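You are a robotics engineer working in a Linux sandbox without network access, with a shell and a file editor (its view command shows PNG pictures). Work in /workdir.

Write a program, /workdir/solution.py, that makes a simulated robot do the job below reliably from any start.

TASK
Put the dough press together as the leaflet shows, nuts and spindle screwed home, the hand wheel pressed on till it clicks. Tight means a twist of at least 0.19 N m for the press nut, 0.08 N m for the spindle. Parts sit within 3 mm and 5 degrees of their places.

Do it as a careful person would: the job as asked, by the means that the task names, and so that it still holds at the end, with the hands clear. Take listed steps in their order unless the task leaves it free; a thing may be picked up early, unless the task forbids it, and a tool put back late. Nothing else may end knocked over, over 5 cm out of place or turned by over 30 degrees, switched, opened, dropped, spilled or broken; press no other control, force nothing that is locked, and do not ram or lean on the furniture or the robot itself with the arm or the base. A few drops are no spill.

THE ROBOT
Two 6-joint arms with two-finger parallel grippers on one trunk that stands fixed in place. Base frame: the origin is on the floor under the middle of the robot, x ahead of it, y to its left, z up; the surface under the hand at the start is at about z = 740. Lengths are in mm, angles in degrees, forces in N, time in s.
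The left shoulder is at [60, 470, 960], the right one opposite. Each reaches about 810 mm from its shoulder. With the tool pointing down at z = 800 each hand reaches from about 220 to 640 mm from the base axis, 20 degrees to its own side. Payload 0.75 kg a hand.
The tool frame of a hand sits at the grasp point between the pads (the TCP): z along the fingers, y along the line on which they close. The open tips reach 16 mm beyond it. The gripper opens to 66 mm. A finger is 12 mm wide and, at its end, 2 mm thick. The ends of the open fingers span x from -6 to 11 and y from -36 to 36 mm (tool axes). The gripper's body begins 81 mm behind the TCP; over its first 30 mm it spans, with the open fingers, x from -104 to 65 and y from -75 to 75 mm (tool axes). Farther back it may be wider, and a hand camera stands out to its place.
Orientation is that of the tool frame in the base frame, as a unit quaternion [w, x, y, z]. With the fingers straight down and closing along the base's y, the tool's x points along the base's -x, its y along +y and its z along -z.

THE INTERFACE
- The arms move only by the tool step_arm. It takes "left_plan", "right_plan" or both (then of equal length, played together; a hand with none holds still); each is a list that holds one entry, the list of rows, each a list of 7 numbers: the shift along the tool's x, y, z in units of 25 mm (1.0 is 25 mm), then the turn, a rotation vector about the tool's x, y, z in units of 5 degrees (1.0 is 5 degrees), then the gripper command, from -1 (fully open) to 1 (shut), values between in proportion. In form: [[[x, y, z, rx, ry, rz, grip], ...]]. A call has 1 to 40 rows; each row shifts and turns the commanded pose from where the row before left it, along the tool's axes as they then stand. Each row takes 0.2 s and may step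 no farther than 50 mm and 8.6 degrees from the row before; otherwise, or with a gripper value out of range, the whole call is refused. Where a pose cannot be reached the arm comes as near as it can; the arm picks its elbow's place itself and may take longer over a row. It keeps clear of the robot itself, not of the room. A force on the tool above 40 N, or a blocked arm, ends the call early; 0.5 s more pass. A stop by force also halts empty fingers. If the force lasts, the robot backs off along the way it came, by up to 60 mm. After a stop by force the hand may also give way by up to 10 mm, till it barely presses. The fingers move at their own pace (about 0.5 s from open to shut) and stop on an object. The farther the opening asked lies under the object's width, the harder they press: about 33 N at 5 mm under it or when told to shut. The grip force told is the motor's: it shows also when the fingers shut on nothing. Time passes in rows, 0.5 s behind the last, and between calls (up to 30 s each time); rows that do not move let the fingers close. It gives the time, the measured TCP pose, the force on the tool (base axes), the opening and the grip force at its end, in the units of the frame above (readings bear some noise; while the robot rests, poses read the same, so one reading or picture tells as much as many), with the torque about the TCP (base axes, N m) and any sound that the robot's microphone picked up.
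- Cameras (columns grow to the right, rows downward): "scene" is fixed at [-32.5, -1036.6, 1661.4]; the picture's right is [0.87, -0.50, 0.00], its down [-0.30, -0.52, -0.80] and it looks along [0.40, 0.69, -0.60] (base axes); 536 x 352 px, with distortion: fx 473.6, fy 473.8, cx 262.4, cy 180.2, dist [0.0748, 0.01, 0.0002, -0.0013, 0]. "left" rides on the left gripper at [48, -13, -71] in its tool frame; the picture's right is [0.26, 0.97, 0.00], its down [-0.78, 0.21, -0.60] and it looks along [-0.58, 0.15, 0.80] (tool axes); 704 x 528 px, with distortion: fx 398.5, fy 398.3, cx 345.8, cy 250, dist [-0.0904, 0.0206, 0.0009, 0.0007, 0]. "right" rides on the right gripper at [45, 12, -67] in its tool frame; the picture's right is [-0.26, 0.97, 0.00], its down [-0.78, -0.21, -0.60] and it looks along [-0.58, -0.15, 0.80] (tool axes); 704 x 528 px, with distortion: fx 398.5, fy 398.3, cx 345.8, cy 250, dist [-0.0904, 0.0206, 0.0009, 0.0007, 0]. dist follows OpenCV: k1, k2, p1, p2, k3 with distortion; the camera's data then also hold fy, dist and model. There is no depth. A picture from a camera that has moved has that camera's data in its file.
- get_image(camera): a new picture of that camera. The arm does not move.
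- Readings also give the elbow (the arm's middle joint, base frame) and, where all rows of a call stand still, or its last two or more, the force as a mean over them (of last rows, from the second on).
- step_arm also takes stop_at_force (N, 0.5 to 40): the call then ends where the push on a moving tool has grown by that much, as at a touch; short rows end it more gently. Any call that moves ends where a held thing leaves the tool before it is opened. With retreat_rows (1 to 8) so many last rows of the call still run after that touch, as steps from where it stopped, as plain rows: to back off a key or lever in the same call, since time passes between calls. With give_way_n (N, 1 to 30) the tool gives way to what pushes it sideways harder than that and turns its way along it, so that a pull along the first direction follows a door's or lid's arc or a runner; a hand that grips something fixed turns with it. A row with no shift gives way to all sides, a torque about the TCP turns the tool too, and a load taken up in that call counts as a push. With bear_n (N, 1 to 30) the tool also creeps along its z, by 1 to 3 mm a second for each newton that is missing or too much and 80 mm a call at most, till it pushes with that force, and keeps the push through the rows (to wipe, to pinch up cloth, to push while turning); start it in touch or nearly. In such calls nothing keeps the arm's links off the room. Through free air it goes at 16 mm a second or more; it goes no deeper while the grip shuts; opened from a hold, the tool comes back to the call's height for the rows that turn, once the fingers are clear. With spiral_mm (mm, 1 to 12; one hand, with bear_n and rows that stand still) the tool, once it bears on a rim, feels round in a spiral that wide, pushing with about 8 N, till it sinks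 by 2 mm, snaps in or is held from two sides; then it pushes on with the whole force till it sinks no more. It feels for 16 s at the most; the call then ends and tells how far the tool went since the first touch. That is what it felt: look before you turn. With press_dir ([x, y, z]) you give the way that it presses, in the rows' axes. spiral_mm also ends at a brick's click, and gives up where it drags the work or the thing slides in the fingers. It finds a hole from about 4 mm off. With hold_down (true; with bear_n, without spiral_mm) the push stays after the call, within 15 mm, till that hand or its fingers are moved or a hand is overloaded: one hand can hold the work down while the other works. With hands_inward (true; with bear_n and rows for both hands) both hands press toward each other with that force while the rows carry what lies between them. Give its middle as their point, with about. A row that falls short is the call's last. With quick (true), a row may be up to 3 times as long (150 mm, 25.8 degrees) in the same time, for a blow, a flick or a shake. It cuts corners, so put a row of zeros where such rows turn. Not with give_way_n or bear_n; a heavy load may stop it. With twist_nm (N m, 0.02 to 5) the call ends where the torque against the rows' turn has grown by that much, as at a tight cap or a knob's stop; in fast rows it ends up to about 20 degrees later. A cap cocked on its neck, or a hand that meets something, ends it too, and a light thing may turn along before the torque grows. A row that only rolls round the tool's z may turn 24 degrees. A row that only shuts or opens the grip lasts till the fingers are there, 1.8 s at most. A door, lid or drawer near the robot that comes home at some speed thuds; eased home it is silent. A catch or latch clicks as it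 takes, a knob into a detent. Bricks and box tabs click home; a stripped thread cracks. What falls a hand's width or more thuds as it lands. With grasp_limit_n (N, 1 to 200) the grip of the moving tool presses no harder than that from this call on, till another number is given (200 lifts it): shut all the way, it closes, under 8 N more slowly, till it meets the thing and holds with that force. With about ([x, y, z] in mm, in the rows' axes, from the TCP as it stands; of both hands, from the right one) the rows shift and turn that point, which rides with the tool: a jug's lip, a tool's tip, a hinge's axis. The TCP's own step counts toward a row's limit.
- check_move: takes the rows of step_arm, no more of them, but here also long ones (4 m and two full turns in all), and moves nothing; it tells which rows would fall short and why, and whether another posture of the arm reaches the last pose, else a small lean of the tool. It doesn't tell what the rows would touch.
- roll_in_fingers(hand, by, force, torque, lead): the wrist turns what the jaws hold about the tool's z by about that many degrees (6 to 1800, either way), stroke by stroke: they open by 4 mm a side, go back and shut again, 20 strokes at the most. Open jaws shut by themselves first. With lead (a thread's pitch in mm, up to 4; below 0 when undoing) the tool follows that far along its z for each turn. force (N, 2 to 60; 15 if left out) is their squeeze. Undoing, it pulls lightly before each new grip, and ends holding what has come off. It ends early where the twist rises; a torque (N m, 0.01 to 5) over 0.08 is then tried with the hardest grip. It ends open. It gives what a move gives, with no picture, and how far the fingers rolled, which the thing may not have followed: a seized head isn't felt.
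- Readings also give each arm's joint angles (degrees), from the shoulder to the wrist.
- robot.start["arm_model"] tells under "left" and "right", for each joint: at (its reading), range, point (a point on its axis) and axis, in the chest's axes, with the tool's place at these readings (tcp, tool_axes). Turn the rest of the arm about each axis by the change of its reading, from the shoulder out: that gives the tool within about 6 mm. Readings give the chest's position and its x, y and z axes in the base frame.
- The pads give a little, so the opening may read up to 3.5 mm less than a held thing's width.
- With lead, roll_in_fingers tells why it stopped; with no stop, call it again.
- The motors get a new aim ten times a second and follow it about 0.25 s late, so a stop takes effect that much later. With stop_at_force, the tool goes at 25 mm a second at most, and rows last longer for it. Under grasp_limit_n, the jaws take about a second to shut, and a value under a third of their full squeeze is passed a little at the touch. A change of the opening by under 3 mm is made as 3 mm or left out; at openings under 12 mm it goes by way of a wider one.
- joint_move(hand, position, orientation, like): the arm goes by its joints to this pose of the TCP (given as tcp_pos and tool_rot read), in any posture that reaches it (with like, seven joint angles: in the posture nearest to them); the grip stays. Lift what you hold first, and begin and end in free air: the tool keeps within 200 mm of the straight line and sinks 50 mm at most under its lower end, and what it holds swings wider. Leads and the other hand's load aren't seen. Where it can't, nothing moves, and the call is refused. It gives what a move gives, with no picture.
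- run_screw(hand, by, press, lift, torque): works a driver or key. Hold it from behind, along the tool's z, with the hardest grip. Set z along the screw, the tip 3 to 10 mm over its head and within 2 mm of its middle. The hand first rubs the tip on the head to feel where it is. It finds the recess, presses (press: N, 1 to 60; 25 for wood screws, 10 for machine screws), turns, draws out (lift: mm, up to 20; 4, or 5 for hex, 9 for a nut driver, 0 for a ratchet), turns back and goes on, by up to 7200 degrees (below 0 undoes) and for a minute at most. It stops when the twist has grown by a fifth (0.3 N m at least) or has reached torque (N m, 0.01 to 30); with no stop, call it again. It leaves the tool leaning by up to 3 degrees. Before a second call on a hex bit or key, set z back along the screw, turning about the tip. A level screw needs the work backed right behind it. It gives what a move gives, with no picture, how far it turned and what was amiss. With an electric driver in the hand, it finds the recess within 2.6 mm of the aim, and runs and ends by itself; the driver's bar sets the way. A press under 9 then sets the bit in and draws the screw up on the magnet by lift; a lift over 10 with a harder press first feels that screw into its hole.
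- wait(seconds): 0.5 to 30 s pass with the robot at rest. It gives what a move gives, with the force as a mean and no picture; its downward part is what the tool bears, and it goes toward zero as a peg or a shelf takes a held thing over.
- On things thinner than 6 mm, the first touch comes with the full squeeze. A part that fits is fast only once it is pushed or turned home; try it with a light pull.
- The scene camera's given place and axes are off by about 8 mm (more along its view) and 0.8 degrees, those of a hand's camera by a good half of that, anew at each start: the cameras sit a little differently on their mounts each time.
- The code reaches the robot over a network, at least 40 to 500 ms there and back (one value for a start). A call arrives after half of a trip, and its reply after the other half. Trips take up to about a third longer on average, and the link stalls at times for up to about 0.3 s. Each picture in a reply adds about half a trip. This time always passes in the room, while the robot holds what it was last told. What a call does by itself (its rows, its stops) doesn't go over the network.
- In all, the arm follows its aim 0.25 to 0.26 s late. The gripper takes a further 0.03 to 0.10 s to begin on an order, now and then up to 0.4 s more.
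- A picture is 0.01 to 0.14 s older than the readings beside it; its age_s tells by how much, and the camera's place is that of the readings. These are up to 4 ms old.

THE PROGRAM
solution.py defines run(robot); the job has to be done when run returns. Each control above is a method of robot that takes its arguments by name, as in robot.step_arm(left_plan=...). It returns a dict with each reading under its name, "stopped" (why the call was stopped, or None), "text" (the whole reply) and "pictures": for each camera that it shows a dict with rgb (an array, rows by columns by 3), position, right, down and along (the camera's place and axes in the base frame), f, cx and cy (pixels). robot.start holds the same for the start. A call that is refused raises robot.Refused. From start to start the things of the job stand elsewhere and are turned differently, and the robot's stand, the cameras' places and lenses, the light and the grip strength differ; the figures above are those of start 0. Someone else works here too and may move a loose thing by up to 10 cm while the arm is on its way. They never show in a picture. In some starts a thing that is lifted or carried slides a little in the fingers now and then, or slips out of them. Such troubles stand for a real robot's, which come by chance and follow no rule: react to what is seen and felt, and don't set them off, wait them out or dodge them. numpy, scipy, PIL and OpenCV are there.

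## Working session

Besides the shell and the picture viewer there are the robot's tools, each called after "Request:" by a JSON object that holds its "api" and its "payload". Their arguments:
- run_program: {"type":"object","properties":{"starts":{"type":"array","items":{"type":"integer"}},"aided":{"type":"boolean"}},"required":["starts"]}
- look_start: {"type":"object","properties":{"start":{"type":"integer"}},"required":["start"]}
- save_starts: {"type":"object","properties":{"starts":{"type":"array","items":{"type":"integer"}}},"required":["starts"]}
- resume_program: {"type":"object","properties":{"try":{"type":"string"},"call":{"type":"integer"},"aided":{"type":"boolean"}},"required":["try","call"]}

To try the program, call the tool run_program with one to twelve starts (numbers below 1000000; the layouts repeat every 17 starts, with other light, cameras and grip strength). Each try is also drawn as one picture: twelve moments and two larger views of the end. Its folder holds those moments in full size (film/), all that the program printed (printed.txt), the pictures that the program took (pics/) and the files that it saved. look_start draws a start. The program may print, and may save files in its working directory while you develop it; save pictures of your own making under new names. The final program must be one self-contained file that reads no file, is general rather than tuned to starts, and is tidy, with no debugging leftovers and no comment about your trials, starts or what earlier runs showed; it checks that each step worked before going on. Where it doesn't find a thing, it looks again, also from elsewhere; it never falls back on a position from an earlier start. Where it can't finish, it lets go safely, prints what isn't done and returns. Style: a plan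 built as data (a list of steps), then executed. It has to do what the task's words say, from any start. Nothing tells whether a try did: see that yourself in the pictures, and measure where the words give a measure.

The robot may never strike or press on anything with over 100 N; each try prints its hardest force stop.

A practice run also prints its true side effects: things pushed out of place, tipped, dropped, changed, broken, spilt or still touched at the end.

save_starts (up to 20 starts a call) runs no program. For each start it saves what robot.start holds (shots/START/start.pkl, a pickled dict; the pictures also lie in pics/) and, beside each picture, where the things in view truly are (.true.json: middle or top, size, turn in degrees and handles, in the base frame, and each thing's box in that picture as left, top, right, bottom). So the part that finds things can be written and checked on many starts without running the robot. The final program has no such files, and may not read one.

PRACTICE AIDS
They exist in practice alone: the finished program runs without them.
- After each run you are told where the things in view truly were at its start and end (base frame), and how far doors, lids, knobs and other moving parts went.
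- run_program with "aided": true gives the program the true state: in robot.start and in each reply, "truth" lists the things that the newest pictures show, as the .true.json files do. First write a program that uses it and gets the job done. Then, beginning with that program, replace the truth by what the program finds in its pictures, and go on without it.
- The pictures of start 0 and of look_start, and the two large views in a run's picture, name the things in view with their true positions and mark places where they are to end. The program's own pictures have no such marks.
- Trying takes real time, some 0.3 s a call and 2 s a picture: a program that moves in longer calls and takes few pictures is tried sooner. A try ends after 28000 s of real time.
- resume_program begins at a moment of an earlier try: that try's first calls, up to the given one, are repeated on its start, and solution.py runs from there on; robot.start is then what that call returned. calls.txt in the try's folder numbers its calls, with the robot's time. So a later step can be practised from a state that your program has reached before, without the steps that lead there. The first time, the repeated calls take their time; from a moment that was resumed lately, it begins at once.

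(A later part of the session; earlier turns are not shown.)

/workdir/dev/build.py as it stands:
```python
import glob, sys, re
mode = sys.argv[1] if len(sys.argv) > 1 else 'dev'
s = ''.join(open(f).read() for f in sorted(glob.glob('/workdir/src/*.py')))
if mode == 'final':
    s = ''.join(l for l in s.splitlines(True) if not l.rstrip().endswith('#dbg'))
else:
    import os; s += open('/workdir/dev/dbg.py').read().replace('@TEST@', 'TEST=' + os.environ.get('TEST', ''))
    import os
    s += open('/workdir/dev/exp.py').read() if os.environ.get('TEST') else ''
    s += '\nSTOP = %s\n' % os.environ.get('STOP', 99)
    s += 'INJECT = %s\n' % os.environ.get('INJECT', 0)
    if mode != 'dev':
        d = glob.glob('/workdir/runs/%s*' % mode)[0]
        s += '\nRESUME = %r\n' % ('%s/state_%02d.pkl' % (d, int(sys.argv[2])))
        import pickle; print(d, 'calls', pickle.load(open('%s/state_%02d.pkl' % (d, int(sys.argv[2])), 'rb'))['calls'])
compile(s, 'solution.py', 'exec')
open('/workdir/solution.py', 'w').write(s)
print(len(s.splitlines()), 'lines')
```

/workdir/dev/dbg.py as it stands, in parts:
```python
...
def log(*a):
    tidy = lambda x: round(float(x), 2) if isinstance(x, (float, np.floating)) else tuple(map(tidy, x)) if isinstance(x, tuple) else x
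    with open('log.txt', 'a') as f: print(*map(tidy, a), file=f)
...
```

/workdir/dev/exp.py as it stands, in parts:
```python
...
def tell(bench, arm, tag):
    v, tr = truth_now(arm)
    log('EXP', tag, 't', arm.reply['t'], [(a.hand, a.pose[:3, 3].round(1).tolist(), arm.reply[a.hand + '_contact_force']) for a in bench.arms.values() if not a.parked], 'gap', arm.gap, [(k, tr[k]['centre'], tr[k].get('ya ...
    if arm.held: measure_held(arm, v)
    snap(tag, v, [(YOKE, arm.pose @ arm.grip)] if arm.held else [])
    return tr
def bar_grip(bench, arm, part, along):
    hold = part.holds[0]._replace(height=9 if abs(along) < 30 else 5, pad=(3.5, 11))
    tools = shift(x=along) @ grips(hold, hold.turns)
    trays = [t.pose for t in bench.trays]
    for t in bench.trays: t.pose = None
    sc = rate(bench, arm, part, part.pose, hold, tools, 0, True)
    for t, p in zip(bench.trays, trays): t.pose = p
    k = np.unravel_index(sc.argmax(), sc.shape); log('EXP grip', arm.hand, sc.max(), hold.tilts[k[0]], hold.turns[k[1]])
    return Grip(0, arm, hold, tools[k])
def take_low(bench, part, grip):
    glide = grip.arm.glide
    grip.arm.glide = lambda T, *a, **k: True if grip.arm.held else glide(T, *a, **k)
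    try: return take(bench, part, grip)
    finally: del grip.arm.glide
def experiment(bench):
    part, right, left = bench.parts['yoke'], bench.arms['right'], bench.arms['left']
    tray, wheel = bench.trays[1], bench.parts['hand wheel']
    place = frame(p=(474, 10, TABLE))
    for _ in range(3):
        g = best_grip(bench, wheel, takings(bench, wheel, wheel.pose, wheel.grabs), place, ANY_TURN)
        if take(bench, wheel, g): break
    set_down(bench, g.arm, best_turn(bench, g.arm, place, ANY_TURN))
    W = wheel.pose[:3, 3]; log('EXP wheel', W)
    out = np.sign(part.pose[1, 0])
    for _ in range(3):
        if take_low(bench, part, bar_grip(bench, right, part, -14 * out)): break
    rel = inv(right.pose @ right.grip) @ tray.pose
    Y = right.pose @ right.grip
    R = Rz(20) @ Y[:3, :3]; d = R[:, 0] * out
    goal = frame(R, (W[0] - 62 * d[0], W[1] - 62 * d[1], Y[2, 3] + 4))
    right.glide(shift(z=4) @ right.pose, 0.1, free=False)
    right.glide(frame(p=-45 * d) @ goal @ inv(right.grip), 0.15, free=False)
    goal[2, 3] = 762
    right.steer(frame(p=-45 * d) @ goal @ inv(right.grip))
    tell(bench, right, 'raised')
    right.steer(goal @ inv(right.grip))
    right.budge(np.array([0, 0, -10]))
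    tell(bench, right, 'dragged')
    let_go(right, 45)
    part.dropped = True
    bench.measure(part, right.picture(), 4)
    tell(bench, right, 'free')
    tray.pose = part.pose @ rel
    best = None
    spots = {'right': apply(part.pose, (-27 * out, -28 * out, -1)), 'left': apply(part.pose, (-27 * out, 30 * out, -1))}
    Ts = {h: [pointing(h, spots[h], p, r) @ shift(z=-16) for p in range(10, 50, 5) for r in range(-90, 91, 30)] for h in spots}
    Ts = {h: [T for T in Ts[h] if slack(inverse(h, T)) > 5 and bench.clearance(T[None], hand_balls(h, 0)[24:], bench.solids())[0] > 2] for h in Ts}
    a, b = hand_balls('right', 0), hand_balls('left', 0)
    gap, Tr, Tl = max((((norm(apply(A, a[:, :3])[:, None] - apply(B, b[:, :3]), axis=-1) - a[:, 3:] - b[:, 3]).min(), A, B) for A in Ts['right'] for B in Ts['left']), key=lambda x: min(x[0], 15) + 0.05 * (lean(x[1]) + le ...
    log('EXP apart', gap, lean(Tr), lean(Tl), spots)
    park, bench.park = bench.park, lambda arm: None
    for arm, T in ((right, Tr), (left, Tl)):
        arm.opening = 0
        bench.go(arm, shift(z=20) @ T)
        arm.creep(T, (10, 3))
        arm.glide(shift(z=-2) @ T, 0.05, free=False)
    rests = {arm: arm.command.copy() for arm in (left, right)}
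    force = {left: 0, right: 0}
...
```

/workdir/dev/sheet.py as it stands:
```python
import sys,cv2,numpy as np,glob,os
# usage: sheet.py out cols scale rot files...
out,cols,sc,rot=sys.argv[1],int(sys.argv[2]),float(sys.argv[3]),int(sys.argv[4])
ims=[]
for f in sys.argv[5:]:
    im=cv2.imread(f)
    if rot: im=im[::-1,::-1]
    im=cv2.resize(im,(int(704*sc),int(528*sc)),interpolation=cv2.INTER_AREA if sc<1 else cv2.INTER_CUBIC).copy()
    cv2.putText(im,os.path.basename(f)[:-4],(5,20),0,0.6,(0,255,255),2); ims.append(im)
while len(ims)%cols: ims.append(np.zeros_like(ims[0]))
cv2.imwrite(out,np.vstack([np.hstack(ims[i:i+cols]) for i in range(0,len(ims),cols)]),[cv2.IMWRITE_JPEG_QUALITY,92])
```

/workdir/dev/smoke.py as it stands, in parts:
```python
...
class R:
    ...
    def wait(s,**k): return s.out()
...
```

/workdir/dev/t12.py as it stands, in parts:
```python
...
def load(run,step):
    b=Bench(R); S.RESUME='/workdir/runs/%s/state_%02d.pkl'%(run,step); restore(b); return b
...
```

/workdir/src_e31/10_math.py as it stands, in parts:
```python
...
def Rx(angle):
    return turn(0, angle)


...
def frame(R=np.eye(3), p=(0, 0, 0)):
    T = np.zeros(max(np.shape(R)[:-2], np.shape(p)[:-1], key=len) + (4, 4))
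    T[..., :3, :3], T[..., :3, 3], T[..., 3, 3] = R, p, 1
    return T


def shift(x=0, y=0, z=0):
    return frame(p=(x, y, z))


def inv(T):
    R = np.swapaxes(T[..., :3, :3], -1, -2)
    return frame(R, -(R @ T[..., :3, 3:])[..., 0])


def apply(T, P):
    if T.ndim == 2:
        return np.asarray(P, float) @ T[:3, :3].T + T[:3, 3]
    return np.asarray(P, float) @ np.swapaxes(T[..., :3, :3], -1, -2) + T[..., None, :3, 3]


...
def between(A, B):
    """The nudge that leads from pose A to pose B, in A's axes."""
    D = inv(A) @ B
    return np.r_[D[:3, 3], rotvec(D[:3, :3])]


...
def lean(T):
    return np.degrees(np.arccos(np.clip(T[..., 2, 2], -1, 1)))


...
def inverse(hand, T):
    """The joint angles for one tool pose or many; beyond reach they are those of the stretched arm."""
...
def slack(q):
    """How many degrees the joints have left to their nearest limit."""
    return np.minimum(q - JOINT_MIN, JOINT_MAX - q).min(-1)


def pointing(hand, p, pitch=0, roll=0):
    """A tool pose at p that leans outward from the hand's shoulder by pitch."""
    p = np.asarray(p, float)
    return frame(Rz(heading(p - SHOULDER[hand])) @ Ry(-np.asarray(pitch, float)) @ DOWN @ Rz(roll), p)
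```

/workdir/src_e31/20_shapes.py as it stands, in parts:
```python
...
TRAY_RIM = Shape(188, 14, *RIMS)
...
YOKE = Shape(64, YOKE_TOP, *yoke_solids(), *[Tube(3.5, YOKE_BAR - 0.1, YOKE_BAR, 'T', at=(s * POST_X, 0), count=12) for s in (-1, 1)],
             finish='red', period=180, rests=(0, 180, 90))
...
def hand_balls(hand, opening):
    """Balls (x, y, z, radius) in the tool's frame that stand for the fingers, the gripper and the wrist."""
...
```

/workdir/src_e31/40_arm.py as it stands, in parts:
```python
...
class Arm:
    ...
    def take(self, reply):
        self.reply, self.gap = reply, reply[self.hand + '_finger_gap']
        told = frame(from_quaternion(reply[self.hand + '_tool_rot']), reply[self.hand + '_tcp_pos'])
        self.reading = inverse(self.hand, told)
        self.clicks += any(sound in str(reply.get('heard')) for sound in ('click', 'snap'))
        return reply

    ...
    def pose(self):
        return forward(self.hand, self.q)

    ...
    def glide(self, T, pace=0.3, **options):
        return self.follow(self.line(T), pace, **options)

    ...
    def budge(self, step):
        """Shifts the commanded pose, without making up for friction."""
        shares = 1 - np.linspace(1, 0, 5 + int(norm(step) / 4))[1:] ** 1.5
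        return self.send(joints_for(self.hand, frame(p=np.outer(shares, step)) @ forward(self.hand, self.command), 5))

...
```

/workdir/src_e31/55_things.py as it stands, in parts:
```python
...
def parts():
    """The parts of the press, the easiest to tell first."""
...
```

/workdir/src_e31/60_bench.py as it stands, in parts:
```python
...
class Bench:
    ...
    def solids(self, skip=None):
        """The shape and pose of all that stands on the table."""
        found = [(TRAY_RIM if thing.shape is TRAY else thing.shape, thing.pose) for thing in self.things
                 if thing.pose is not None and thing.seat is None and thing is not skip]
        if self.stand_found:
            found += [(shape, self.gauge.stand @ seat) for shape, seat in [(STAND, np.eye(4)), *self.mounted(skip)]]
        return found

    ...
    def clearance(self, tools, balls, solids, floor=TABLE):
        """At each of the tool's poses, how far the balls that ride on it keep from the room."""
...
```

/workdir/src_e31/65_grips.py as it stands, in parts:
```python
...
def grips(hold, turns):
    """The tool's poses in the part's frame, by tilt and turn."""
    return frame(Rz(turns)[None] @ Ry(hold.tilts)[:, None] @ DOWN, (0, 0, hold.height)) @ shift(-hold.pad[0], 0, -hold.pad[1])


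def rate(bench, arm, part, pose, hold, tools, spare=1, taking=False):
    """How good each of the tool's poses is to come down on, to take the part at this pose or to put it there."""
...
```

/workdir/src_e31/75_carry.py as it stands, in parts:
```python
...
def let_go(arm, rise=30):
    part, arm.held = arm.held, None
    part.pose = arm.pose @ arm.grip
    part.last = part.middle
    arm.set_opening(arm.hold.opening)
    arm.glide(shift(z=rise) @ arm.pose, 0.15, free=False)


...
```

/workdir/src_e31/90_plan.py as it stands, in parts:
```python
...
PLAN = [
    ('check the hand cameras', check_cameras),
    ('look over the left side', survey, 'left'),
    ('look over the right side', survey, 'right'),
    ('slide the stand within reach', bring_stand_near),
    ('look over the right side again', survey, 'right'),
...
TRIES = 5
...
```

Request:
{"api": "resume_program", "payload": {"try": "026_start64", "call": 290, "aided": true}}

```text
start 64: the program ran to its end; ended at 654 s after 82 calls; force stops 0; side effects: pr yoke is still touched; picture: runs/030_start64/film.png
truly, at the start (base frame, mm): press stand middle [411.0, -28.0, 823.0], turned -68.0 degrees; ribbon die middle [450.0, 304.0, 752.0], turned 111.0 degrees; noodle die middle [488.0, 188.0, 752.0], turned -1.0 degrees; press barrel middle [595.0, 271.0, 773.0], turned -29.0 degrees; piston middle [396.0, 203.0, 776.0], turned 41.0 degrees; yoke middle [605.0, -167.0, 755.0], turned -92.0 degrees; press nut middle [412.0, -229.0, 751.0], turned -53.0 degrees; press nut middle [271.0, -241.0, 747.0], turned -91.0 degrees; spindle middle [524.0, -380.0, 754.0], turned 145.0 degrees; hand wheel middle [505.0, -303.0, 752.0], turned 113.0 degrees; yoke tray middle [516.0,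 -280.0, 752.0], turned -92.0 degrees; barrel tray middle [509.0, 231.0, 747.0], turned -89.0 degrees
truly, at the end (base frame, mm): press stand middle [294.0, 31.0, 823.0], turned 166.0 degrees; ribbon die middle [305.0, 70.0, 762.0], turned -14.0 degrees; press barrel middle [287.0, 1.0, 835.0], turned -56.0 degrees; piston middle [287.0, 1.0, 843.0], turned 14.0 degrees; yoke middle [489.0, -50.0, 764.0], turned -68.0 degrees; press nut middle [340.0, -185.0, 758.0], turned -29.0 degrees; press nut middle [271.0, -241.0, 747.0], turned -91.0 degrees; spindle middle [502.0, -283.0, 755.0], turned -119.0 degrees; hand wheel middle [469.0, 8.0, 748.0], turned -169.0 degrees; yoke tray middle [455.0, -189.0, 757.0], turned -68.0 degrees; press leaflet middle [780.0, -10.0, 873.0], turned -90.0 degrees; barrel tray middle [517.0, 232.0, 747.0], turned -87.0 degrees
Trying to experiment: the left arm is held up
Not done: experiment
```

```bash
cd /workdir; grep -E "EXP|closed|stopped" runs/030_start64/log.txt | cut -c1-290; python dev/sheet.py /tmp/a.jpg 3 0.5 0 $(ls runs/030_start64/*.jpg | grep -E "raised|dragged|free|press0|press8|off")
```

```text
  closed hand wheel 49.1 29.3 [ 0.23 -0.18  1.2   0.34  0.4  -0.07]
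EXP wheel [473.66  12.4  739.99]
EXP grip right 3.54 25 180
  closed yoke 25.4 29.4 [-0.92 -0.28  0.47  0.48 -0.23  0.22]
EXP raised t 602.5 [('right', [523.2, -108.8, 782.5], [9.5, 4.9, -6.4])] gap 25.4 [('yoke', [511.0, -90.0, 774.0], -69.0), ('yoke tray', [474.0, -229.0, 763.0], -69.0)]
EXP dragged t 612.9 [('right', [504.5, -65.6, 773.2], [-12.2, -10.4, 4.3])] gap 25.4 [('yoke', [492.0, -47.0, 764.0], -68.0), ('yoke tray', [457.0, -187.0, 757.0], -68.0)]
EXP free t 617.8 [('right', [505.1, -65.9, 810.8], [-0.1, 0.8, -7.7])] gap 36.3 [('yoke', [492.0, -47.0, 764.0], -68.0), ('yoke tray', [457.0, -187.0, 757.0], -68.0)]
EXP apart -2.85 165.0 140.0 {'right': array([532.57, -58.54, 754.02]), 'left': array([478.76, -80.15, 753.28])}
```

View /tmp/a.jpg

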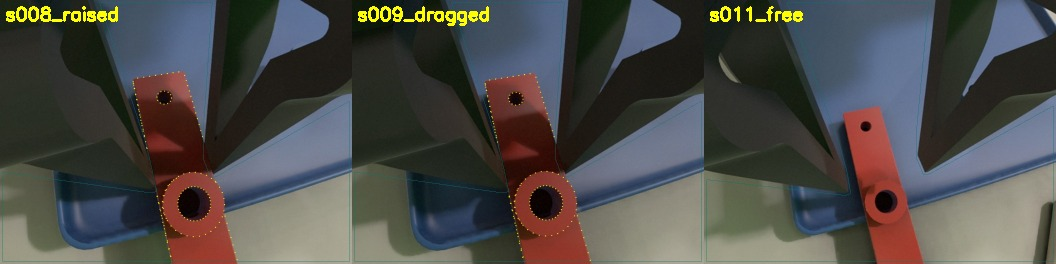

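```bash
cd /workdir; grep -A14 "EXP apart" runs/030_start64/log.txt | tail -5 | cut -c1-330; sed -i "s/(-27 \* out, 30 \* out, -1))/(-24 * out, 75 * out, -1))/; s/min(x\[0\], 15) + 0.05/min(x[0], 30) + 0.05/" dev/exp.py; TEST=1 python dev/build.py 026_start64 10 | head -1
```

```text
    send 4 629.1 lag [-0.19  0.29  1.24 -0.03 -0.43 -0.14] 
    send 8 631.5 lag [ 0.06  1.74 -0.33 -0.38  0.48  0.19] 
  route left [472.53 -71.97 785.54] cost 1.6 room 30.0 1 9
    send 23 635.2 lag [ -6.19 -16.85   7.75   0.24  16.36  -8.81] ['left hand out of reach, approached as far as the arm can: row 15 (row 15: the arm would meet the other arm; short by 22.0 mm and 2.0 degrees)']
  route left [472.53 -71.97 785.54] cost 1.2 room 30.0 1 7
/workdir/runs/026_start64 calls 290
```

Request:
{"api": "resume_program", "payload": {"try": "026_start64", "call": 290, "aided": true}}

```text
start 64: the program crashed; ended at 621 s after 48 calls; force stops 0; side effects: none; picture: runs/031_start64/film.png
truly, at the start (base frame, mm): press stand middle [411.0, -28.0, 823.0], turned -68.0 degrees; ribbon die middle [450.0, 304.0, 752.0], turned 111.0 degrees; noodle die middle [488.0, 188.0, 752.0], turned -1.0 degrees; press barrel middle [595.0, 271.0, 773.0], turned -29.0 degrees; piston middle [396.0, 203.0, 776.0], turned 41.0 degrees; yoke middle [605.0, -167.0, 755.0], turned -92.0 degrees; press nut middle [412.0, -229.0, 751.0], turned -53.0 degrees; press nut middle [271.0, -241.0, 747.0], turned -91.0 degrees; spindle middle [524.0, -380.0, 754.0], turned 145.0 degrees; hand wheel middle [505.0, -303.0, 752.0], turned 113.0 degrees; yoke tray middle [516.0, -280.0, 752.0], turned -92.0 degrees; barrel tray middle [509.0, 231.0, 747.0], turned -89.0 degrees
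truly, at the end (base frame, mm): press stand middle [294.0, 31.0, 823.0], turned 166.0 degrees; ribbon die middle [305.0, 70.0, 762.0], turned -14.0 degrees; noodle die middle [287.0, 1.0, 803.0], turned 47.0 degrees; press barrel middle [287.0, 1.0, 835.0], turned -56.0 degrees; piston middle [287.0, 1.0, 843.0], turned 14.0 degrees; yoke middle [494.0, -47.0, 764.0], turned -68.0 degrees; press nut middle [342.0, -182.0, 758.0], turned -29.0 degrees; press nut middle [271.0, -241.0, 747.0], turned -91.0 degrees; spindle middle [505.0, -280.0, 755.0], turned -119.0 degrees; hand wheel middle [472.0, 10.0, 748.0], turned -169.0 degrees; yoke tray middle [459.0, -186.0, 757.0], turned -68.0 degrees; press leaflet middle [780.0, -10.0, 873.0], turned -90.0 degrees; barrel tray middle [517.0, 232.0, 747.0], turned -87.0 degrees; teal t-shirt middle [466.0, 545.0, 775.0], its own corners (two of the hem, then the upper outer ends) [[532.0, 541.0, 741.0], [474.0, 540.0, 741.0], [431.0, 640.0, 741.0], [521.0, 467.0, 746.0]], the middle of its top edge [379.0, 546.0, 748.0], 19% lying open
Traceback (most recent call last):
  File "solution.py", line 2247, in run
    plain_run(robot)
    ~~~~~~~~~^^^^^^^
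  File "solution.py", line 2153, in run
    if attempt(bench, *steps[0]):
       ~~~~~~~^^^^^^^^^^^^^^^^^^
  File "solution.py", line 2120, in attempt
    action(bench, *arguments)
    ~~~~~~^^^^^^^^^^^^^^^^^^^
  File "solution.py", line 2304, in experiment
    gap, Tr, Tl = max((((norm(apply(A, a[:, :3])[:, None] - apply(B, b[:, :3]), axis=-1) - a[:, 3:] - b[:, 3]).min(), A, B) for A in Ts['right'] for B in Ts['left']), key=lambda x: min(x[0], 30) + 0.05 * (lean(x[1]) + lean(x[2])))
                  ~~~^^^^^^^^^^^^^^^^^^^^^^^^^^^^^^^^^^^^^^^^^^^^^^^^^^^^^^^^^^^^^^^^^^^^^^^^^^^^^^^^^^^^^^^^^^^^^^^^^^^^^^^^^^^^^^^^^^^^^^^^^^^^^^^^^^^^^^^^^^^^^^^^^^^^^^^^^^^^^^^^^^^^^^^^^^^^^^^^^^^^^^^^^^^^^^^^^^^^^^^^^^^^^^^^^
ValueError: max() iterable argument is empty
```

```bash
cd /workdir; grep -E "EXP|closed|stopped" runs/031_start64/log.txt | cut -c1-290
```

```text
  closed hand wheel 48.8 29.0 [ 1.04 -0.85  0.94  0.14  0.38  0.33]
EXP wheel [475.04  13.56 739.61]
EXP grip right 3.54 25 180
  closed yoke 25.4 29.0 [-0.03  0.37 -0.73  0.12  0.19  0.24]
EXP raised t 604.3 [('right', [524.4, -108.8, 781.0], [17.5, 9.1, -8.7])] gap 25.4 [('yoke', [512.0, -90.0, 771.0], -69.0), ('yoke tray', [475.0, -229.0, 761.0], -69.0)]
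EXP dragged t 614.6 [('right', [506.1, -65.0, 774.8], [-17.0, -15.4, 4.9])] gap 25.4 [('yoke', [493.0, -47.0, 764.0], -68.0), ('yoke tray', [458.0, -186.0, 757.0], -68.0)]
EXP free t 619.7 [('right', [507.4, -62.3, 816.0], [-1.0, -0.8, -7.2])] gap 36.3 [('yoke', [494.0, -47.0, 764.0], -68.0), ('yoke tray', [459.0, -186.0, 757.0], -68.0)]
```

```bash
cd /workdir; python - <<'EOF'
s=open('dev/exp.py').read()
a=s.index("    spots = {"); b=s.index("    Ts = {h: [T for")
s=s[:a]+'''    spots = {'right': [apply(part.pose, (-k * out, -28 * out, -1)) for k in (27, 45, 60)], 'left': [apply(part.pose, (-k * out, j * out, -1)) for k in (24,) for j in (28, 40, 55)]}
    Ts = {h: [pointing(h, spot, p, r) @ shift(z=-16) for spot in spots[h] for p in range(10, 55, 7) for r in range(-90, 91, 45)] for h in spots}
'''+s[b:]
s=s.replace("slack(inverse(h, T)) > 5","slack(inverse(h, T)) > 2").replace("lean(Tr), lean(Tl), spots)","lean(Tr), lean(Tl), Tr[:3, 3], Tl[:3, 3])").replace("min(x[0], 30) + 0.05","min(x[0], 25) + 0.05")
open('dev/exp.py','w').write(s)
EOF
TEST=1 python dev/build.py 026_start64 10 | head -1
```

```text
/workdir/runs/026_start64 calls 290
```

Request:
{"api": "resume_program", "payload": {"try": "026_start64", "call": 290, "aided": true}}

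```text
start 64: the program ran to its end; ended at 748 s after 108 calls; force stops 5, the hardest at 43 N; side effects: none; picture: runs/032_start64/film.png
truly, at the start (base frame, mm): press stand middle [411.0, -28.0, 823.0], turned -68.0 degrees; ribbon die middle [450.0, 304.0, 752.0], turned 111.0 degrees; noodle die middle [488.0, 188.0, 752.0], turned -1.0 degrees; press barrel middle [595.0, 271.0, 773.0], turned -29.0 degrees; piston middle [396.0, 203.0, 776.0], turned 41.0 degrees; yoke middle [605.0, -167.0, 755.0], turned -92.0 degrees; press nut middle [412.0, -229.0, 751.0], turned -53.0 degrees; press nut middle [271.0, -241.0, 747.0], turned -91.0 degrees; spindle middle [524.0, -380.0, 754.0], turned 145.0 degrees; hand wheel middle [505.0, -303.0, 752.0], turned 113.0 degrees; yoke tray middle [516.0, -280.0, 752.0], turned -92.0 degrees; barrel tray middle [509.0, 231.0, 747.0], turned -89.0 degrees
truly, at the end (base frame, mm): press stand middle [294.0, 31.0, 823.0], turned 166.0 degrees; ribbon die middle [305.0, 70.0, 762.0], turned -14.0 degrees; noodle die middle [287.0, 1.0, 803.0], turned 47.0 degrees; press barrel middle [287.0, 1.0, 835.0], turned -56.0 degrees; piston middle [287.0, 1.0, 843.0], turned 14.0 degrees; yoke middle [481.0, -46.0, 765.0], turned -68.0 degrees; press nut middle [329.0, -180.0, 756.0], turned -29.0 degrees; press nut middle [271.0, -241.0, 747.0], turned -91.0 degrees; spindle middle [490.0, -280.0, 755.0], turned -119.0 degrees; hand wheel middle [466.0, 7.0, 748.0], turned -169.0 degrees; teal t-shirt middle [466.0, 545.0, 775.0], its own corners (two of the hem, then the upper outer ends) [[532.0, 541.0, 741.0], [474.0, 540.0, 741.0], [431.0, 640.0, 741.0], [521.0, 467.0, 746.0]], the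 middle of its top edge [379.0, 546.0, 748.0], 19% lying open; blue tea towel middle [490.0, -626.0, 761.0], its own corners [[480.0, -572.0, 741.0], [561.0, -721.0, 741.0], [509.0, -716.0, 757.0], [394.0, -517.0, 741.0]], 23% lying open; yoke tray middle [445.0, -185.0, 755.0], turned -68.0 degrees; barrel tray middle [517.0, 232.0, 747.0], turned -87.0 degrees; orange dish cloth middle [235.0, -721.0, 752.0], its own corners [[193.0, -702.0, 741.0], [156.0, -744.0, 740.0], [329.0, -819.0, 741.0], [309.0, -644.0, 741.0]], 46% lying open
The press is put together.
```

```bash
cd /workdir; grep -E "EXP|stopped|reach" runs/032_start64/log.txt | cut -c1-290
```

```text
EXP wheel [473.19  12.5  739.93]
EXP grip right 3.54 25 180
EXP raised t 603.6 [('right', [523.7, -108.7, 784.8], [11.9, 6.0, -4.5])] gap 25.4 [('yoke', [511.0, -90.0, 775.0], -69.0), ('yoke tray', [473.0, -228.0, 763.0], -69.0)]
EXP dragged t 612.6 [('right', [504.0, -65.6, 775.2], [-11.3, -10.7, 3.6])] gap 25.4 [('yoke', [492.0, -48.0, 765.0], -68.0), ('yoke tray', [456.0, -187.0, 757.0], -68.0)]
EXP free t 617.7 [('right', [502.8, -62.9, 815.8], [0.1, -0.2, -6.9])] gap 36.3 [('yoke', [492.0, -48.0, 764.0], -68.0), ('yoke tray', [456.0, -187.0, 757.0], -68.0)]
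EXP apart 31.16 170.0 142.0 [541.96 -91.49 768.94] [448.03 -78.89 765.16]
    send 22 635.6 lag [-0.81 -8.45 -0.06 -0.1  10.78 -2.1 ] ['left hand out of reach, approached as far as the arm can: row 16 (row 16: the arm would meet the other arm; short by 15.0 mm and 2.0 degrees)']
EXP press0 t 654.2 [('left', [448.4, -80.4, 764.1], [2.3, -2.3, 10.1]), ('right', [540.4, -93.2, 766.7], [-5.0, -5.3, 6.0])] gap 0.0 [('yoke', [491.0, -47.0, 764.0], -68.0), ('yoke tray', [455.0, -187.0, 756.0], -68.0)]
EXP press1 t 662.9 [('left', [447.2, -79.3, 763.1], [3.8, -3.8, 17.5]), ('right', [538.9, -92.4, 766.1], [4.7, 3.6, 13.3])] gap 0.0 [('yoke', [489.0, -46.0, 763.0], -68.0), ('yoke tray', [454.0, -186.0, 756.0], -68.0)]
EXP press2 t 671.6 [('left', [445.4, -78.5, 762.4], [7.9, -12.5, 24.6]), ('right', [537.3, -91.3, 765.3], [-0.4, 0.2, 21.7])] gap 0.0 [('yoke', [487.0, -45.0, 763.0], -68.0), ('yoke tray', [453.0, -185.0, 756.0], -68.0)]
EXP press3 t 680.4 [('left', [442.8, -77.2, 761.4], [9.5, -12.8, 30.6]), ('right', [534.2, -89.6, 764.2], [5.1, 7.0, 26.9])] gap 0.0 [('yoke', [484.0, -44.0, 763.0], -68.0), ('yoke tray', [449.0, -183.0, 755.0], -68.0)]
    send 3 682.2 lag [ 0.49 -3.85 -2.81  0.56 -1.22  0.73] ['stopped in row 3 (right hand): the force on the tool passed its limit at 40 N (the readings are from after the stop); the commanded pose is now the measured one']
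EXP press4 t 687.9 [('left', [441.0, -78.8, 763.5], [-3.8, 5.6, 1.9]), ('right', [534.8, -89.4, 765.7], [2.6, 2.9, 0.5])] gap 0.0 [('yoke', [482.0, -45.0, 764.0], -68.0), ('yoke tray', [448.0, -185.0, 756.0], -68.0)]
    send 3 691.2 lag [ 0.47 -5.09 -2.97  0.58 -1.76  0.88] ['stopped in row 3 (right hand): the force on the tool passed its limit at 40 N (the readings are from after the stop); the commanded pose is now the measured one']
EXP press5 t 696.9 [('left', [440.2, -77.9, 763.4], [-1.2, 2.1, 0.3]), ('right', [534.6, -90.5, 765.6], [2.7, 1.9, 1.2])] gap 0.0 [('yoke', [482.0, -45.0, 764.0], -68.0), ('yoke tray', [447.0, -185.0, 755.0], -68.0)]
    send 3 700.5 lag [ 0.43 -6.11 -3.62  0.56 -1.81  1.04] ['stopped in row 3 (right hand): the force on the tool passed its limit at 40 N (the readings are from after the stop); the commanded pose is now the measured one']
EXP press6 t 706.2 [('left', [439.5, -77.3, 763.3], [-2.0, 3.3, 0.2]), ('right', [535.0, -90.1, 767.7], [-14.4, -12.8, 1.8])] gap 0.0 [('yoke', [481.0, -46.0, 765.0], -68.0), ('yoke tray', [447.0, -185.0, 755.0], -68.0)]
    send 3 709.5 lag [ 0.44 -6.99 -4.65  0.62 -1.46  1.07] ['stopped in row 3 (right hand): the force on the tool passed its limit at 42 N (the readings are from after the stop); the commanded pose is now the measured one']
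EXP press7 t 715.2 [('left', [438.1, -77.0, 763.1], [0.1, -1.4, 0.7]), ('right', [533.0, -91.7, 765.4], [5.9, 5.5, 0.4])] gap 0.0 [('yoke', [481.0, -46.0, 764.0], -68.0), ('yoke tray', [445.0, -185.0, 755.0], -68.0)]
    send 3 718.2 lag [ 0.38 -8.19 -4.84  0.59 -1.87  1.02] ['stopped in row 3 (right hand): the force on the tool passed its limit at 43 N (the readings are from after the stop); the commanded pose is now the measured one']
EXP press8 t 723.9 [('left', [438.1, -77.2, 763.0], [-0.8, 1.7, 1.2]), ('right', [533.3, -92.4, 765.3], [3.4, 3.3, -0.2])] gap 0.0 [('yoke', [481.0, -46.0, 764.0], -68.0), ('yoke tray', [445.0, -185.0, 755.0], -68.0)]
    send 6 725.6 lag [ 0.66 -2.66 -0.72 -0.73  1.69  0.74] ['left hand out of reach, approached as far as the arm can: row 3 (row 3: the arm would meet the other arm; short by 28.0 mm and 4.0 degrees)']
EXP eased t 727.0 [('left', [450.0, -95.1, 808.2], [12.9, -17.5, -7.1]), ('right', [539.7, -91.5, 767.4], [2.0, 2.6, -6.1])] gap 0.0 [('yoke', [481.0, -46.0, 765.0], -68.0), ('yoke tray', [445.0, -185.0, 755.0], -68.0)]
EXP off t 733.2 [('left', [452.6, -94.8, 886.2], [2.7, -4.9, -6.5]), ('right', [540.6, -91.0, 832.1], [2.2, 1.9, -7.4])] gap 0.0 [('yoke', [481.0, -46.0, 765.0], -68.0), ('yoke tray', [445.0, -185.0, 755.0], -68.0)]
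```

```bash
cd /workdir; python dev/sheet.py /tmp/a.jpg 2 0.75 0 $(ls runs/032_start64/*.jpg | grep -E "press0|press3|press8|off")
```

```text
(no output)
```

View /tmp/a.jpg

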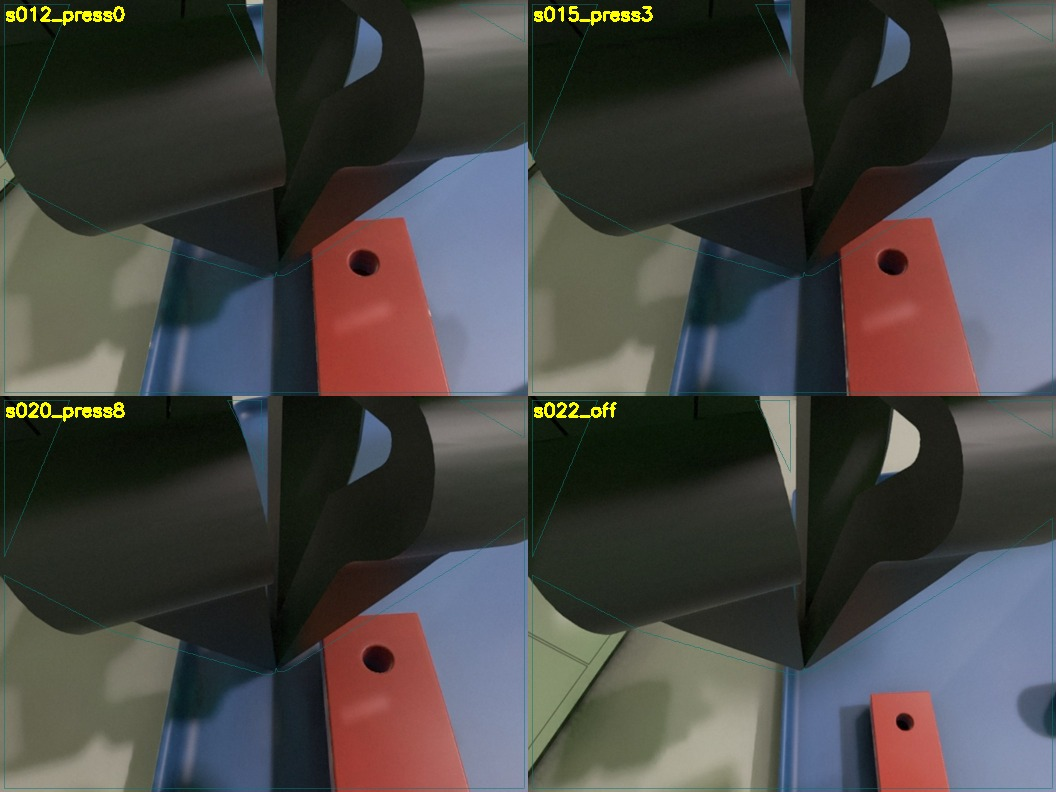

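```bash
cd /workdir; cp dev/exp.py dev/exp_prop.py; python - <<'EOF'
s=open('dev/exp.py').read()
s=s[:s.index('def experiment')]+'''def experiment(bench):
    part, right = bench.parts['yoke'], bench.arms['right']
    out = np.sign(part.pose[1, 0])
    for _ in range(3):
        if take_low(bench, part, bar_grip(bench, right, part, ALONG * out)): break
    Y = right.pose @ right.grip; grip = right.grip.copy()
    side = np.sign((inv(Y) @ bench.trays[1].pose)[1, 3])
    for k in range(1, 19):
        goal = shift(z=5) @ Y @ shift(y=13 * side) @ frame(Rx(-side * 1.5 * (k + 1))) @ shift(y=-13 * side) @ inv(grip)
        right.glide(goal, 0.1, free=False)
        right.budge(0.6 * (goal - right.pose)[:3, 3])
        right.take(bench.robot.wait(seconds=10))
        tell(bench, right, 'roll%d' % k)
        log('EXP   turned', between(Y, right.pose @ right.grip), 'slip', between(grip, right.grip), 'T', right.reply['right_wrist_torque'])
    right.glide(shift(z=25) @ right.pose, 0.1, free=False)
    tell(bench, right, 'up')
    right.glide(Y @ inv(right.grip), 0.1, free=False)
    let_go(right)
ALONG = 26
PLAN[10:] = [('experiment', experiment)]; TRIES = 1
'''
s=s.replace("height=9 if abs(along) < 30 else 5","height=9 if along * part.pose[1, 0] < 0 else 4")
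open('dev/exp.py','w').write(s)
EOF
TEST=1 python dev/build.py 026_start64 10 | head -1
```

```text
/workdir/runs/026_start64 calls 290
```

Request:
{"api": "resume_program", "payload": {"try": "026_start64", "call": 290, "aided": true}}

```text
start 64: the program ran to its end; ended at 854 s after 93 calls; force stops 0; side effects: none; picture: runs/033_start64/film.png
truly, at the start (base frame, mm): press stand middle [411.0, -28.0, 823.0], turned -68.0 degrees; ribbon die middle [450.0, 304.0, 752.0], turned 111.0 degrees; noodle die middle [488.0, 188.0, 752.0], turned -1.0 degrees; press barrel middle [595.0, 271.0, 773.0], turned -29.0 degrees; piston middle [396.0, 203.0, 776.0], turned 41.0 degrees; yoke middle [605.0, -167.0, 755.0], turned -92.0 degrees; press nut middle [412.0, -229.0, 751.0], turned -53.0 degrees; press nut middle [271.0, -241.0, 747.0], turned -91.0 degrees; spindle middle [524.0, -380.0, 754.0], turned 145.0 degrees; hand wheel middle [505.0, -303.0, 752.0], turned 113.0 degrees; yoke tray middle [516.0, -280.0, 752.0], turned -92.0 degrees; barrel tray middle [509.0, 231.0, 747.0], turned -89.0 degrees
truly, at the end (base frame, mm): press stand middle [294.0, 31.0, 823.0], turned 166.0 degrees; ribbon die middle [305.0, 70.0, 762.0], turned -14.0 degrees; noodle die middle [287.0, 1.0, 803.0], turned 47.0 degrees; press barrel middle [287.0, 1.0, 835.0], turned -56.0 degrees; piston middle [287.0, 1.0, 843.0], turned 14.0 degrees; yoke middle [590.0, -172.0, 758.0], turned -89.0 degrees; press nut middle [403.0, -246.0, 751.0], turned -50.0 degrees; press nut middle [271.0, -241.0, 747.0], turned -91.0 degrees; spindle middle [520.0, -395.0, 754.0], turned -142.0 degrees; hand wheel middle [501.0, -314.0, 752.0],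 turned 116.0 degrees; teal t-shirt middle [466.0, 545.0, 775.0], its own corners (two of the hem, then the upper outer ends) [[532.0, 541.0, 741.0], [474.0, 540.0, 741.0], [431.0, 640.0, 741.0], [521.0, 467.0, 746.0]], the middle of its top edge [379.0, 546.0, 748.0], 19% lying open; blue tea towel middle [490.0, -626.0, 761.0], its own corners [[480.0, -572.0, 741.0], [561.0, -721.0, 741.0], [509.0, -716.0, 757.0], [394.0, -517.0, 741.0]], 23% lying open; yoke tray middle [510.0, -291.0, 752.0], turned -89.0 degrees; barrel tray middle [517.0, 232.0, 747.0], turned -87.0 degrees; orange dish cloth middle [235.0, -721.0, 752.0], its own corners [[193.0, -702.0, 741.0], [156.0, -744.0, 740.0], [329.0, -819.0, 741.0], [309.0, -644.0, 741.0]], 46% lying open
The press is put together.
```

```bash
cd /workdir; grep -E "EXP|stopped|reach|closed" runs/033_start64/log.txt | sed 's/right//; s/yoke//g' | cut -c1-200
```

```text
EXP grip  -100.0 -25 0
  closed  25.4 29.1 [ 0.84 -0.95  0.12  0.32 -0.16 -0.08]
EXP roll1 t 569.8 [('', [594.8, -144.7, 762.1], [12.0, 6.0, -3.2])] gap 25.4 [('', [593.0, -173.0, 755.0], -88.0), (' tray', [512.0, -292.0, 752.0], -88.0)]
EXP   turned [-0.77  2.4  -0.42 -1.62  0.03  0.33] slip [-0.02 -0.3   0.22  0.75 -0.18  0.43] T [0.04, 0.06, -0.01]
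EXP roll2 t 585.2 [('', [594.1, -144.7, 762.2], [-6.1, -3.6, -1.4])] gap 25.4 [('', [592.0, -173.0, 755.0], -88.0), (' tray', [512.0, -292.0, 752.0], -88.0)]
EXP   turned [-0.89  2.95 -0.22 -1.9   0.02  0.39] slip [-0.04 -0.17  0.22  1.37 -0.35  0.43] T [0.18, -0.15, -0.17]
EXP roll3 t 600.5 [('', [593.0, -144.6, 761.8], [11.4, 5.5, -4.9])] gap 25.4 [('', [592.0, -173.0, 755.0], -88.0), (' tray', [511.0, -292.0, 752.0], -88.0)]
EXP   turned [-1.    3.6  -0.26 -3.08  0.15  0.49] slip [-0.3  -0.25  0.58  1.73 -0.18  0.63] T [0.06, 0.29, 0.06]
EXP roll4 t 615.9 [('', [592.6, -144.7, 761.9], [-7.0, -2.9, -3.6])] gap 25.4 [('', [591.0, -173.0, 755.0], -88.0), (' tray', [511.0, -292.0, 752.0], -88.0)]
EXP   turned [-1.16  3.76  0.08 -4.12  0.15  0.59] slip [-0.38 -0.24  0.69  1.97 -0.26  0.66] T [0.22, -0.23, -0.21]
EXP roll5 t 631.3 [('', [592.0, -144.6, 761.6], [4.2, 1.4, -5.4])] gap 25.7 [('', [591.0, -173.0, 755.0], -88.0), (' tray', [511.0, -292.0, 752.0], -88.0)]
EXP   turned [-1.13  4.05 -0.12 -5.2   0.16  0.59] slip [-0.41 -0.24  0.78  2.36 -0.35  0.8 ] T [0.15, -0.13, -0.15]
EXP roll6 t 646.6 [('', [591.4, -144.5, 762.1], [5.6, 2.7, -4.9])] gap 25.7 [('', [590.0, -173.0, 755.0], -88.0), (' tray', [511.0, -292.0, 752.0], -88.0)]
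EXP   turned [-0.94  4.32  0.32 -6.16  0.15  0.66] slip [-0.39 -0.21  0.77  2.85 -0.14  0.85] T [0.12, -0.01, -0.12]
EXP roll7 t 661.9 [('', [590.3, -144.8, 762.3], [1.3, 0.9, -3.4])] gap 25.7 [('', [590.0, -173.0, 755.0], -88.0), (' tray', [510.0, -292.0, 752.0], -88.0)]
EXP   turned [-1.19  5.01  0.36 -7.2   0.15  0.79] slip [-0.33 -0.17  0.46  3.42 -0.31  0.96] T [0.01, 0.1, -0.01]
EXP roll8 t 677.3 [('', [591.0, -144.4, 762.5], [7.6, 4.1, -4.4])] gap 25.7 [('', [590.0, -172.0, 756.0], -88.0), (' tray', [511.0, -292.0, 752.0], -88.0)]
EXP   turned [-0.71  4.05  0.7  -8.2   0.18  0.67] slip [-0.31 -0.13  0.59  3.87 -0.09  0.96] T [-0.14, 0.31, 0.09]
EXP roll9 t 692.7 [('', [590.0, -144.5, 762.6], [2.0, 1.7, -5.0])] gap 25.7 [('', [590.0, -172.0, 756.0], -88.0), (' tray', [510.0, -292.0, 752.0], -88.0)]
EXP   turned [-0.81  4.59  0.66 -9.07  0.15  0.75] slip [-0.25 -0.15  0.28  4.57 -0.39  1.16] T [0.15, -0.06, -0.13]
EXP roll10 t 708.0 [('', [589.0, -144.7, 763.2], [1.2, 0.6, -4.7])] gap 26.1 [('', [589.0, -172.0, 756.0], -88.0), (' tray', [510.0, -292.0, 752.0], -88.0)]
EXP   turned [ -0.94   5.2    1.1  -10.16   0.14   0.8 ] slip [-0.18  0.1  -0.02  5.25 -0.46  0.78] T [0.14, -0.03, -0.09]
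EXP roll11 t 723.4 [('', [589.1, -144.7, 763.5], [2.4, 0.9, -4.6])] gap 26.1 [('', [589.0, -172.0, 756.0], -88.0), (' tray', [510.0, -292.0, 752.0], -88.0)]
EXP   turned [ -0.82   4.74   1.39 -11.15   0.14   0.68] slip [-0.18  0.21 -0.01  5.77 -0.28  0.67] T [0.11, -0.1, -0.05]
EXP roll12 t 738.8 [('', [588.2, -144.6, 763.6], [6.3, 2.3, -5.6])] gap 26.1 [('', [589.0, -172.0, 756.0], -88.0), (' tray', [510.0, -292.0, 752.0], -88.0)]
EXP   turned [ -0.61   5.31   1.4  -12.2    0.13   0.65] slip [-0.07  0.27 -0.2   6.11 -0.39  0.62] T [0.04, 0.0, -0.03]
EXP roll13 t 754.2 [('', [587.9, -144.6, 763.9], [-1.1, 0.0, -2.8])] gap 26.1 [('', [588.0, -172.0, 757.0], -88.0), (' tray', [510.0, -292.0, 752.0], -88.0)]
EXP   turned [ -0.66   5.3    1.7  -13.31   0.14   0.67] slip [-0.    0.33 -0.41  6.37 -0.61  0.6 ] T [0.1, -0.09, -0.11]
EXP roll14 t 769.7 [('', [587.3, -144.4, 764.0], [4.0, 3.1, -5.8])] gap 26.1 [('', [588.0, -172.0, 757.0], -88.0), (' tray', [509.0, -291.0, 752.0], -88.0)]
EXP   turned [ -0.38   5.46   1.87 -14.57   0.18   0.58] slip [ 0.03  0.48 -0.45  6.99 -0.39  0.4 ] T [0.11, -0.09, -0.09]
EXP roll15 t 784.9 [('', [587.2, -144.5, 764.1], [5.7, 2.7, -4.9])] gap 26.1 [('', [588.0, -172.0, 757.0], -88.0), (' tray', [509.0, -291.0, 752.0], -88.0)]
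EXP   turned [ -0.37   5.29   1.98 -15.6    0.17   0.46] slip [ 0.04  0.62 -0.41  7.56 -0.17  0.22] T [0.06, -0.03, -0.05]
EXP roll16 t 800.0 [('', [586.2, -144.8, 764.4], [2.2, 1.6, -4.1])] gap 26.1 [('', [587.0, -172.0, 757.0], -88.0), (' tray', [509.0, -291.0, 752.0], -88.0)]
EXP   turned [ -0.57   5.95   2.25 -16.59   0.15   0.52] slip [ 0.08  0.71 -0.53  7.88 -0.25  0.12] T [0.05, -0.08, -0.09]
EXP roll17 t 815.2 [('', [585.9, -144.9, 764.8], [4.2, 2.2, -5.9])] gap 26.1 [('', [587.0, -172.0, 757.0], -88.0), (' tray', [509.0, -291.0, 752.0], -88.0)]
EXP   turned [ -0.71   5.73   2.52 -17.98   0.15   0.42] slip [ 0.09  0.69 -0.89  8.1  -0.31  0.24] T [0.02, -0.01, -0.07]
EXP roll18 t 830.3 [('', [586.0, -144.8, 765.1], [3.0, 1.6, -3.8])] gap 26.1 [('', [588.0, -172.0, 758.0], -88.0), (' tray', [509.0, -291.0, 752.0], -88.0)]
EXP   turned [ -0.54   5.24   2.67 -18.87   0.03   0.32] slip [ 0.23  0.78 -1.35  8.49 -0.61  0.19] T [0.04, 0.06, -0.13]
EXP up t 833.5 [('', [577.4, -147.9, 765.7], [13.6, 7.6, -14.1])] gap 26.1 [('', [579.0, -175.0, 758.0], -87.0), (' tray', [502.0, -296.0, 752.0], -87.0)]
```

```bash
cd /workdir; cat src/70_setup.py | sed -n 20,70p; cat > dev/t31.py <<'EOF'
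import sys; sys.argv=['x']
exec(open('/workdir/dev/t12.py').read().split("if __name__")[0])
b=load('026_start64',10)
part,tray=b.parts['yoke'],b.trays[1]; left,right=b.arms['left'],b.arms['right']
out=np.sign(part.pose[1,0]); Y0=part.pose.copy(); hold=part.holds[0]
for along in (30,40,50):
    tools=shift(x=along*out)@grips(hold,hold.turns)
    for spare in (1,0,-1):
        sc=rate(b,right,part,Y0,hold,tools,spare,True); k=np.unravel_index(sc.argmax(),sc.shape)
        print(along,spare,round(sc.max(),1),hold.tilts[k[0]],hold.turns[k[1]],slack(inverse('right',Y0@tools[k])).round())
for x in range(380,580,30):
    row=[]
    for y in range(-190,-50,20):
        T=pointing('left',np.tile((x,y,744),(9,1)),np.arange(20,61,5))@shift(z=-16)
        ok=(slack(inverse('left',T))>1)&(b.clearance(T,hand_balls('left',0)[24:],[s for s in b.solids() if s[0] is not TRAY_RIM and s[0] is not YOKE])>5)
        row.append(str(np.arange(20,61,5)[ok].min()) if ok.any() else '--')
    print(x,row)
EOF
python dev/t31.py
```

```text
            raise Trouble('the %s camera does not show the fingers' % hand)
        bench.park(arm)


def find_stand(bench, arm, reach=None):
    """Searches for the stand from several sides: within reach of where it was, then all over the table."""
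    for middle, reach in [(bench.gauge.state[24:26].copy(), reach)] * bool(reach) + [(np.array([480.0, 0]), 220)]:
        for aside, roll in (((0, 0), 0), ((0, 90), 0), ((0, -90), 0), ((-110, 0), 40), ((90, 0), -40)):
            view = bench.look(arm, (*(middle + aside), TABLE + 40), 420, 10, roll, -0.18)
            if bench.gauge.find_stand(view, *bench.landmark(arm), middle, reach):
                bench.stand_found, bench.stand_touched = True, False
                return
    raise Trouble('the stand is nowhere to be seen')


def refind_stand(bench, arm):
    """Finds the stand again after it was touched."""
    if bench.see_stand(bench.look(arm, apply(bench.gauge.stand, (0, 0, 70)), *STAND_VIEWS[0])) is None:
        find_stand(bench, arm, 66)
    bench.see_stand(bench.look(arm, apply(bench.gauge.stand, (0, 0, 70)), *STAND_VIEWS[1]))


def study_stand(bench, arm):
    """Looks at the stand from four sides, which also tells the arm's errors."""
    for _ in range(3):
        if not bench.stand_found:
            find_stand(bench, arm)
        middle = apply(bench.gauge.stand, (0, 0, 50))
        if sum(bench.see_stand(bench.look(arm, middle, *way)) is not None for way in STAND_VIEWS) >= 3:
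            return
        bench.stand_found = False
    raise Trouble('the stand cannot be made out')


def survey(bench, hand):
    """Finds the stand, the tray and the parts on one hand's side."""
    arm, tray = bench.arms[hand], bench.trays[hand == 'right']
    study_stand(bench, arm)
    views = [bench.look(arm, (x, SIDE[hand] * y, TABLE + 10), distance, pitch, 0, -0.12) for (x, y), distance, pitch in LOOKOUTS[::-1]]
    for view in views:
        bench.see_stand(view)
    bench.find(tray, views[1:])
    middle = np.array([480, SIDE[hand] * 280]) if tray.pose is None else tray.middle
    for thing in bench.things[2:]:
        if thing.hand == hand:
            bench.find(thing, views, middle, 120 if thing is bench.socket else 340)
    for view in views[1::3]: snap('survey', view, bench.solids())  #dbg
30 1 -100.0 -25 0 -6.0
30 0 -100.0 -25 0 -6.0
30 -1 0.3 30 180 -3.0
40 1 -100.0 -25 0 -9.0
40 0 -100.0 -25 0 -9.0
40 -1 0.3 35 180 -3.0
50 1 -100.0 -25 0 -16.0
50 0 -100.0 -25 0 -16.0
50 -1 -0.2 40 180 -4.0
380 ['--', '--', '--', '--', '--', '--', '--']
410 ['--', '--', '--', '--', '--', '--', '--']
440 ['--', '--', '--', '--', '--', '30', '25']
470 ['--', '--', '--', '--', '--', '35', '30']
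500 ['--', '--', '--', '--', '--', '45', '35']
530 ['--', '--', '--', '--', '--', '--', '45']
560 ['--', '--', '--', '--', '--', '--', '--']
```

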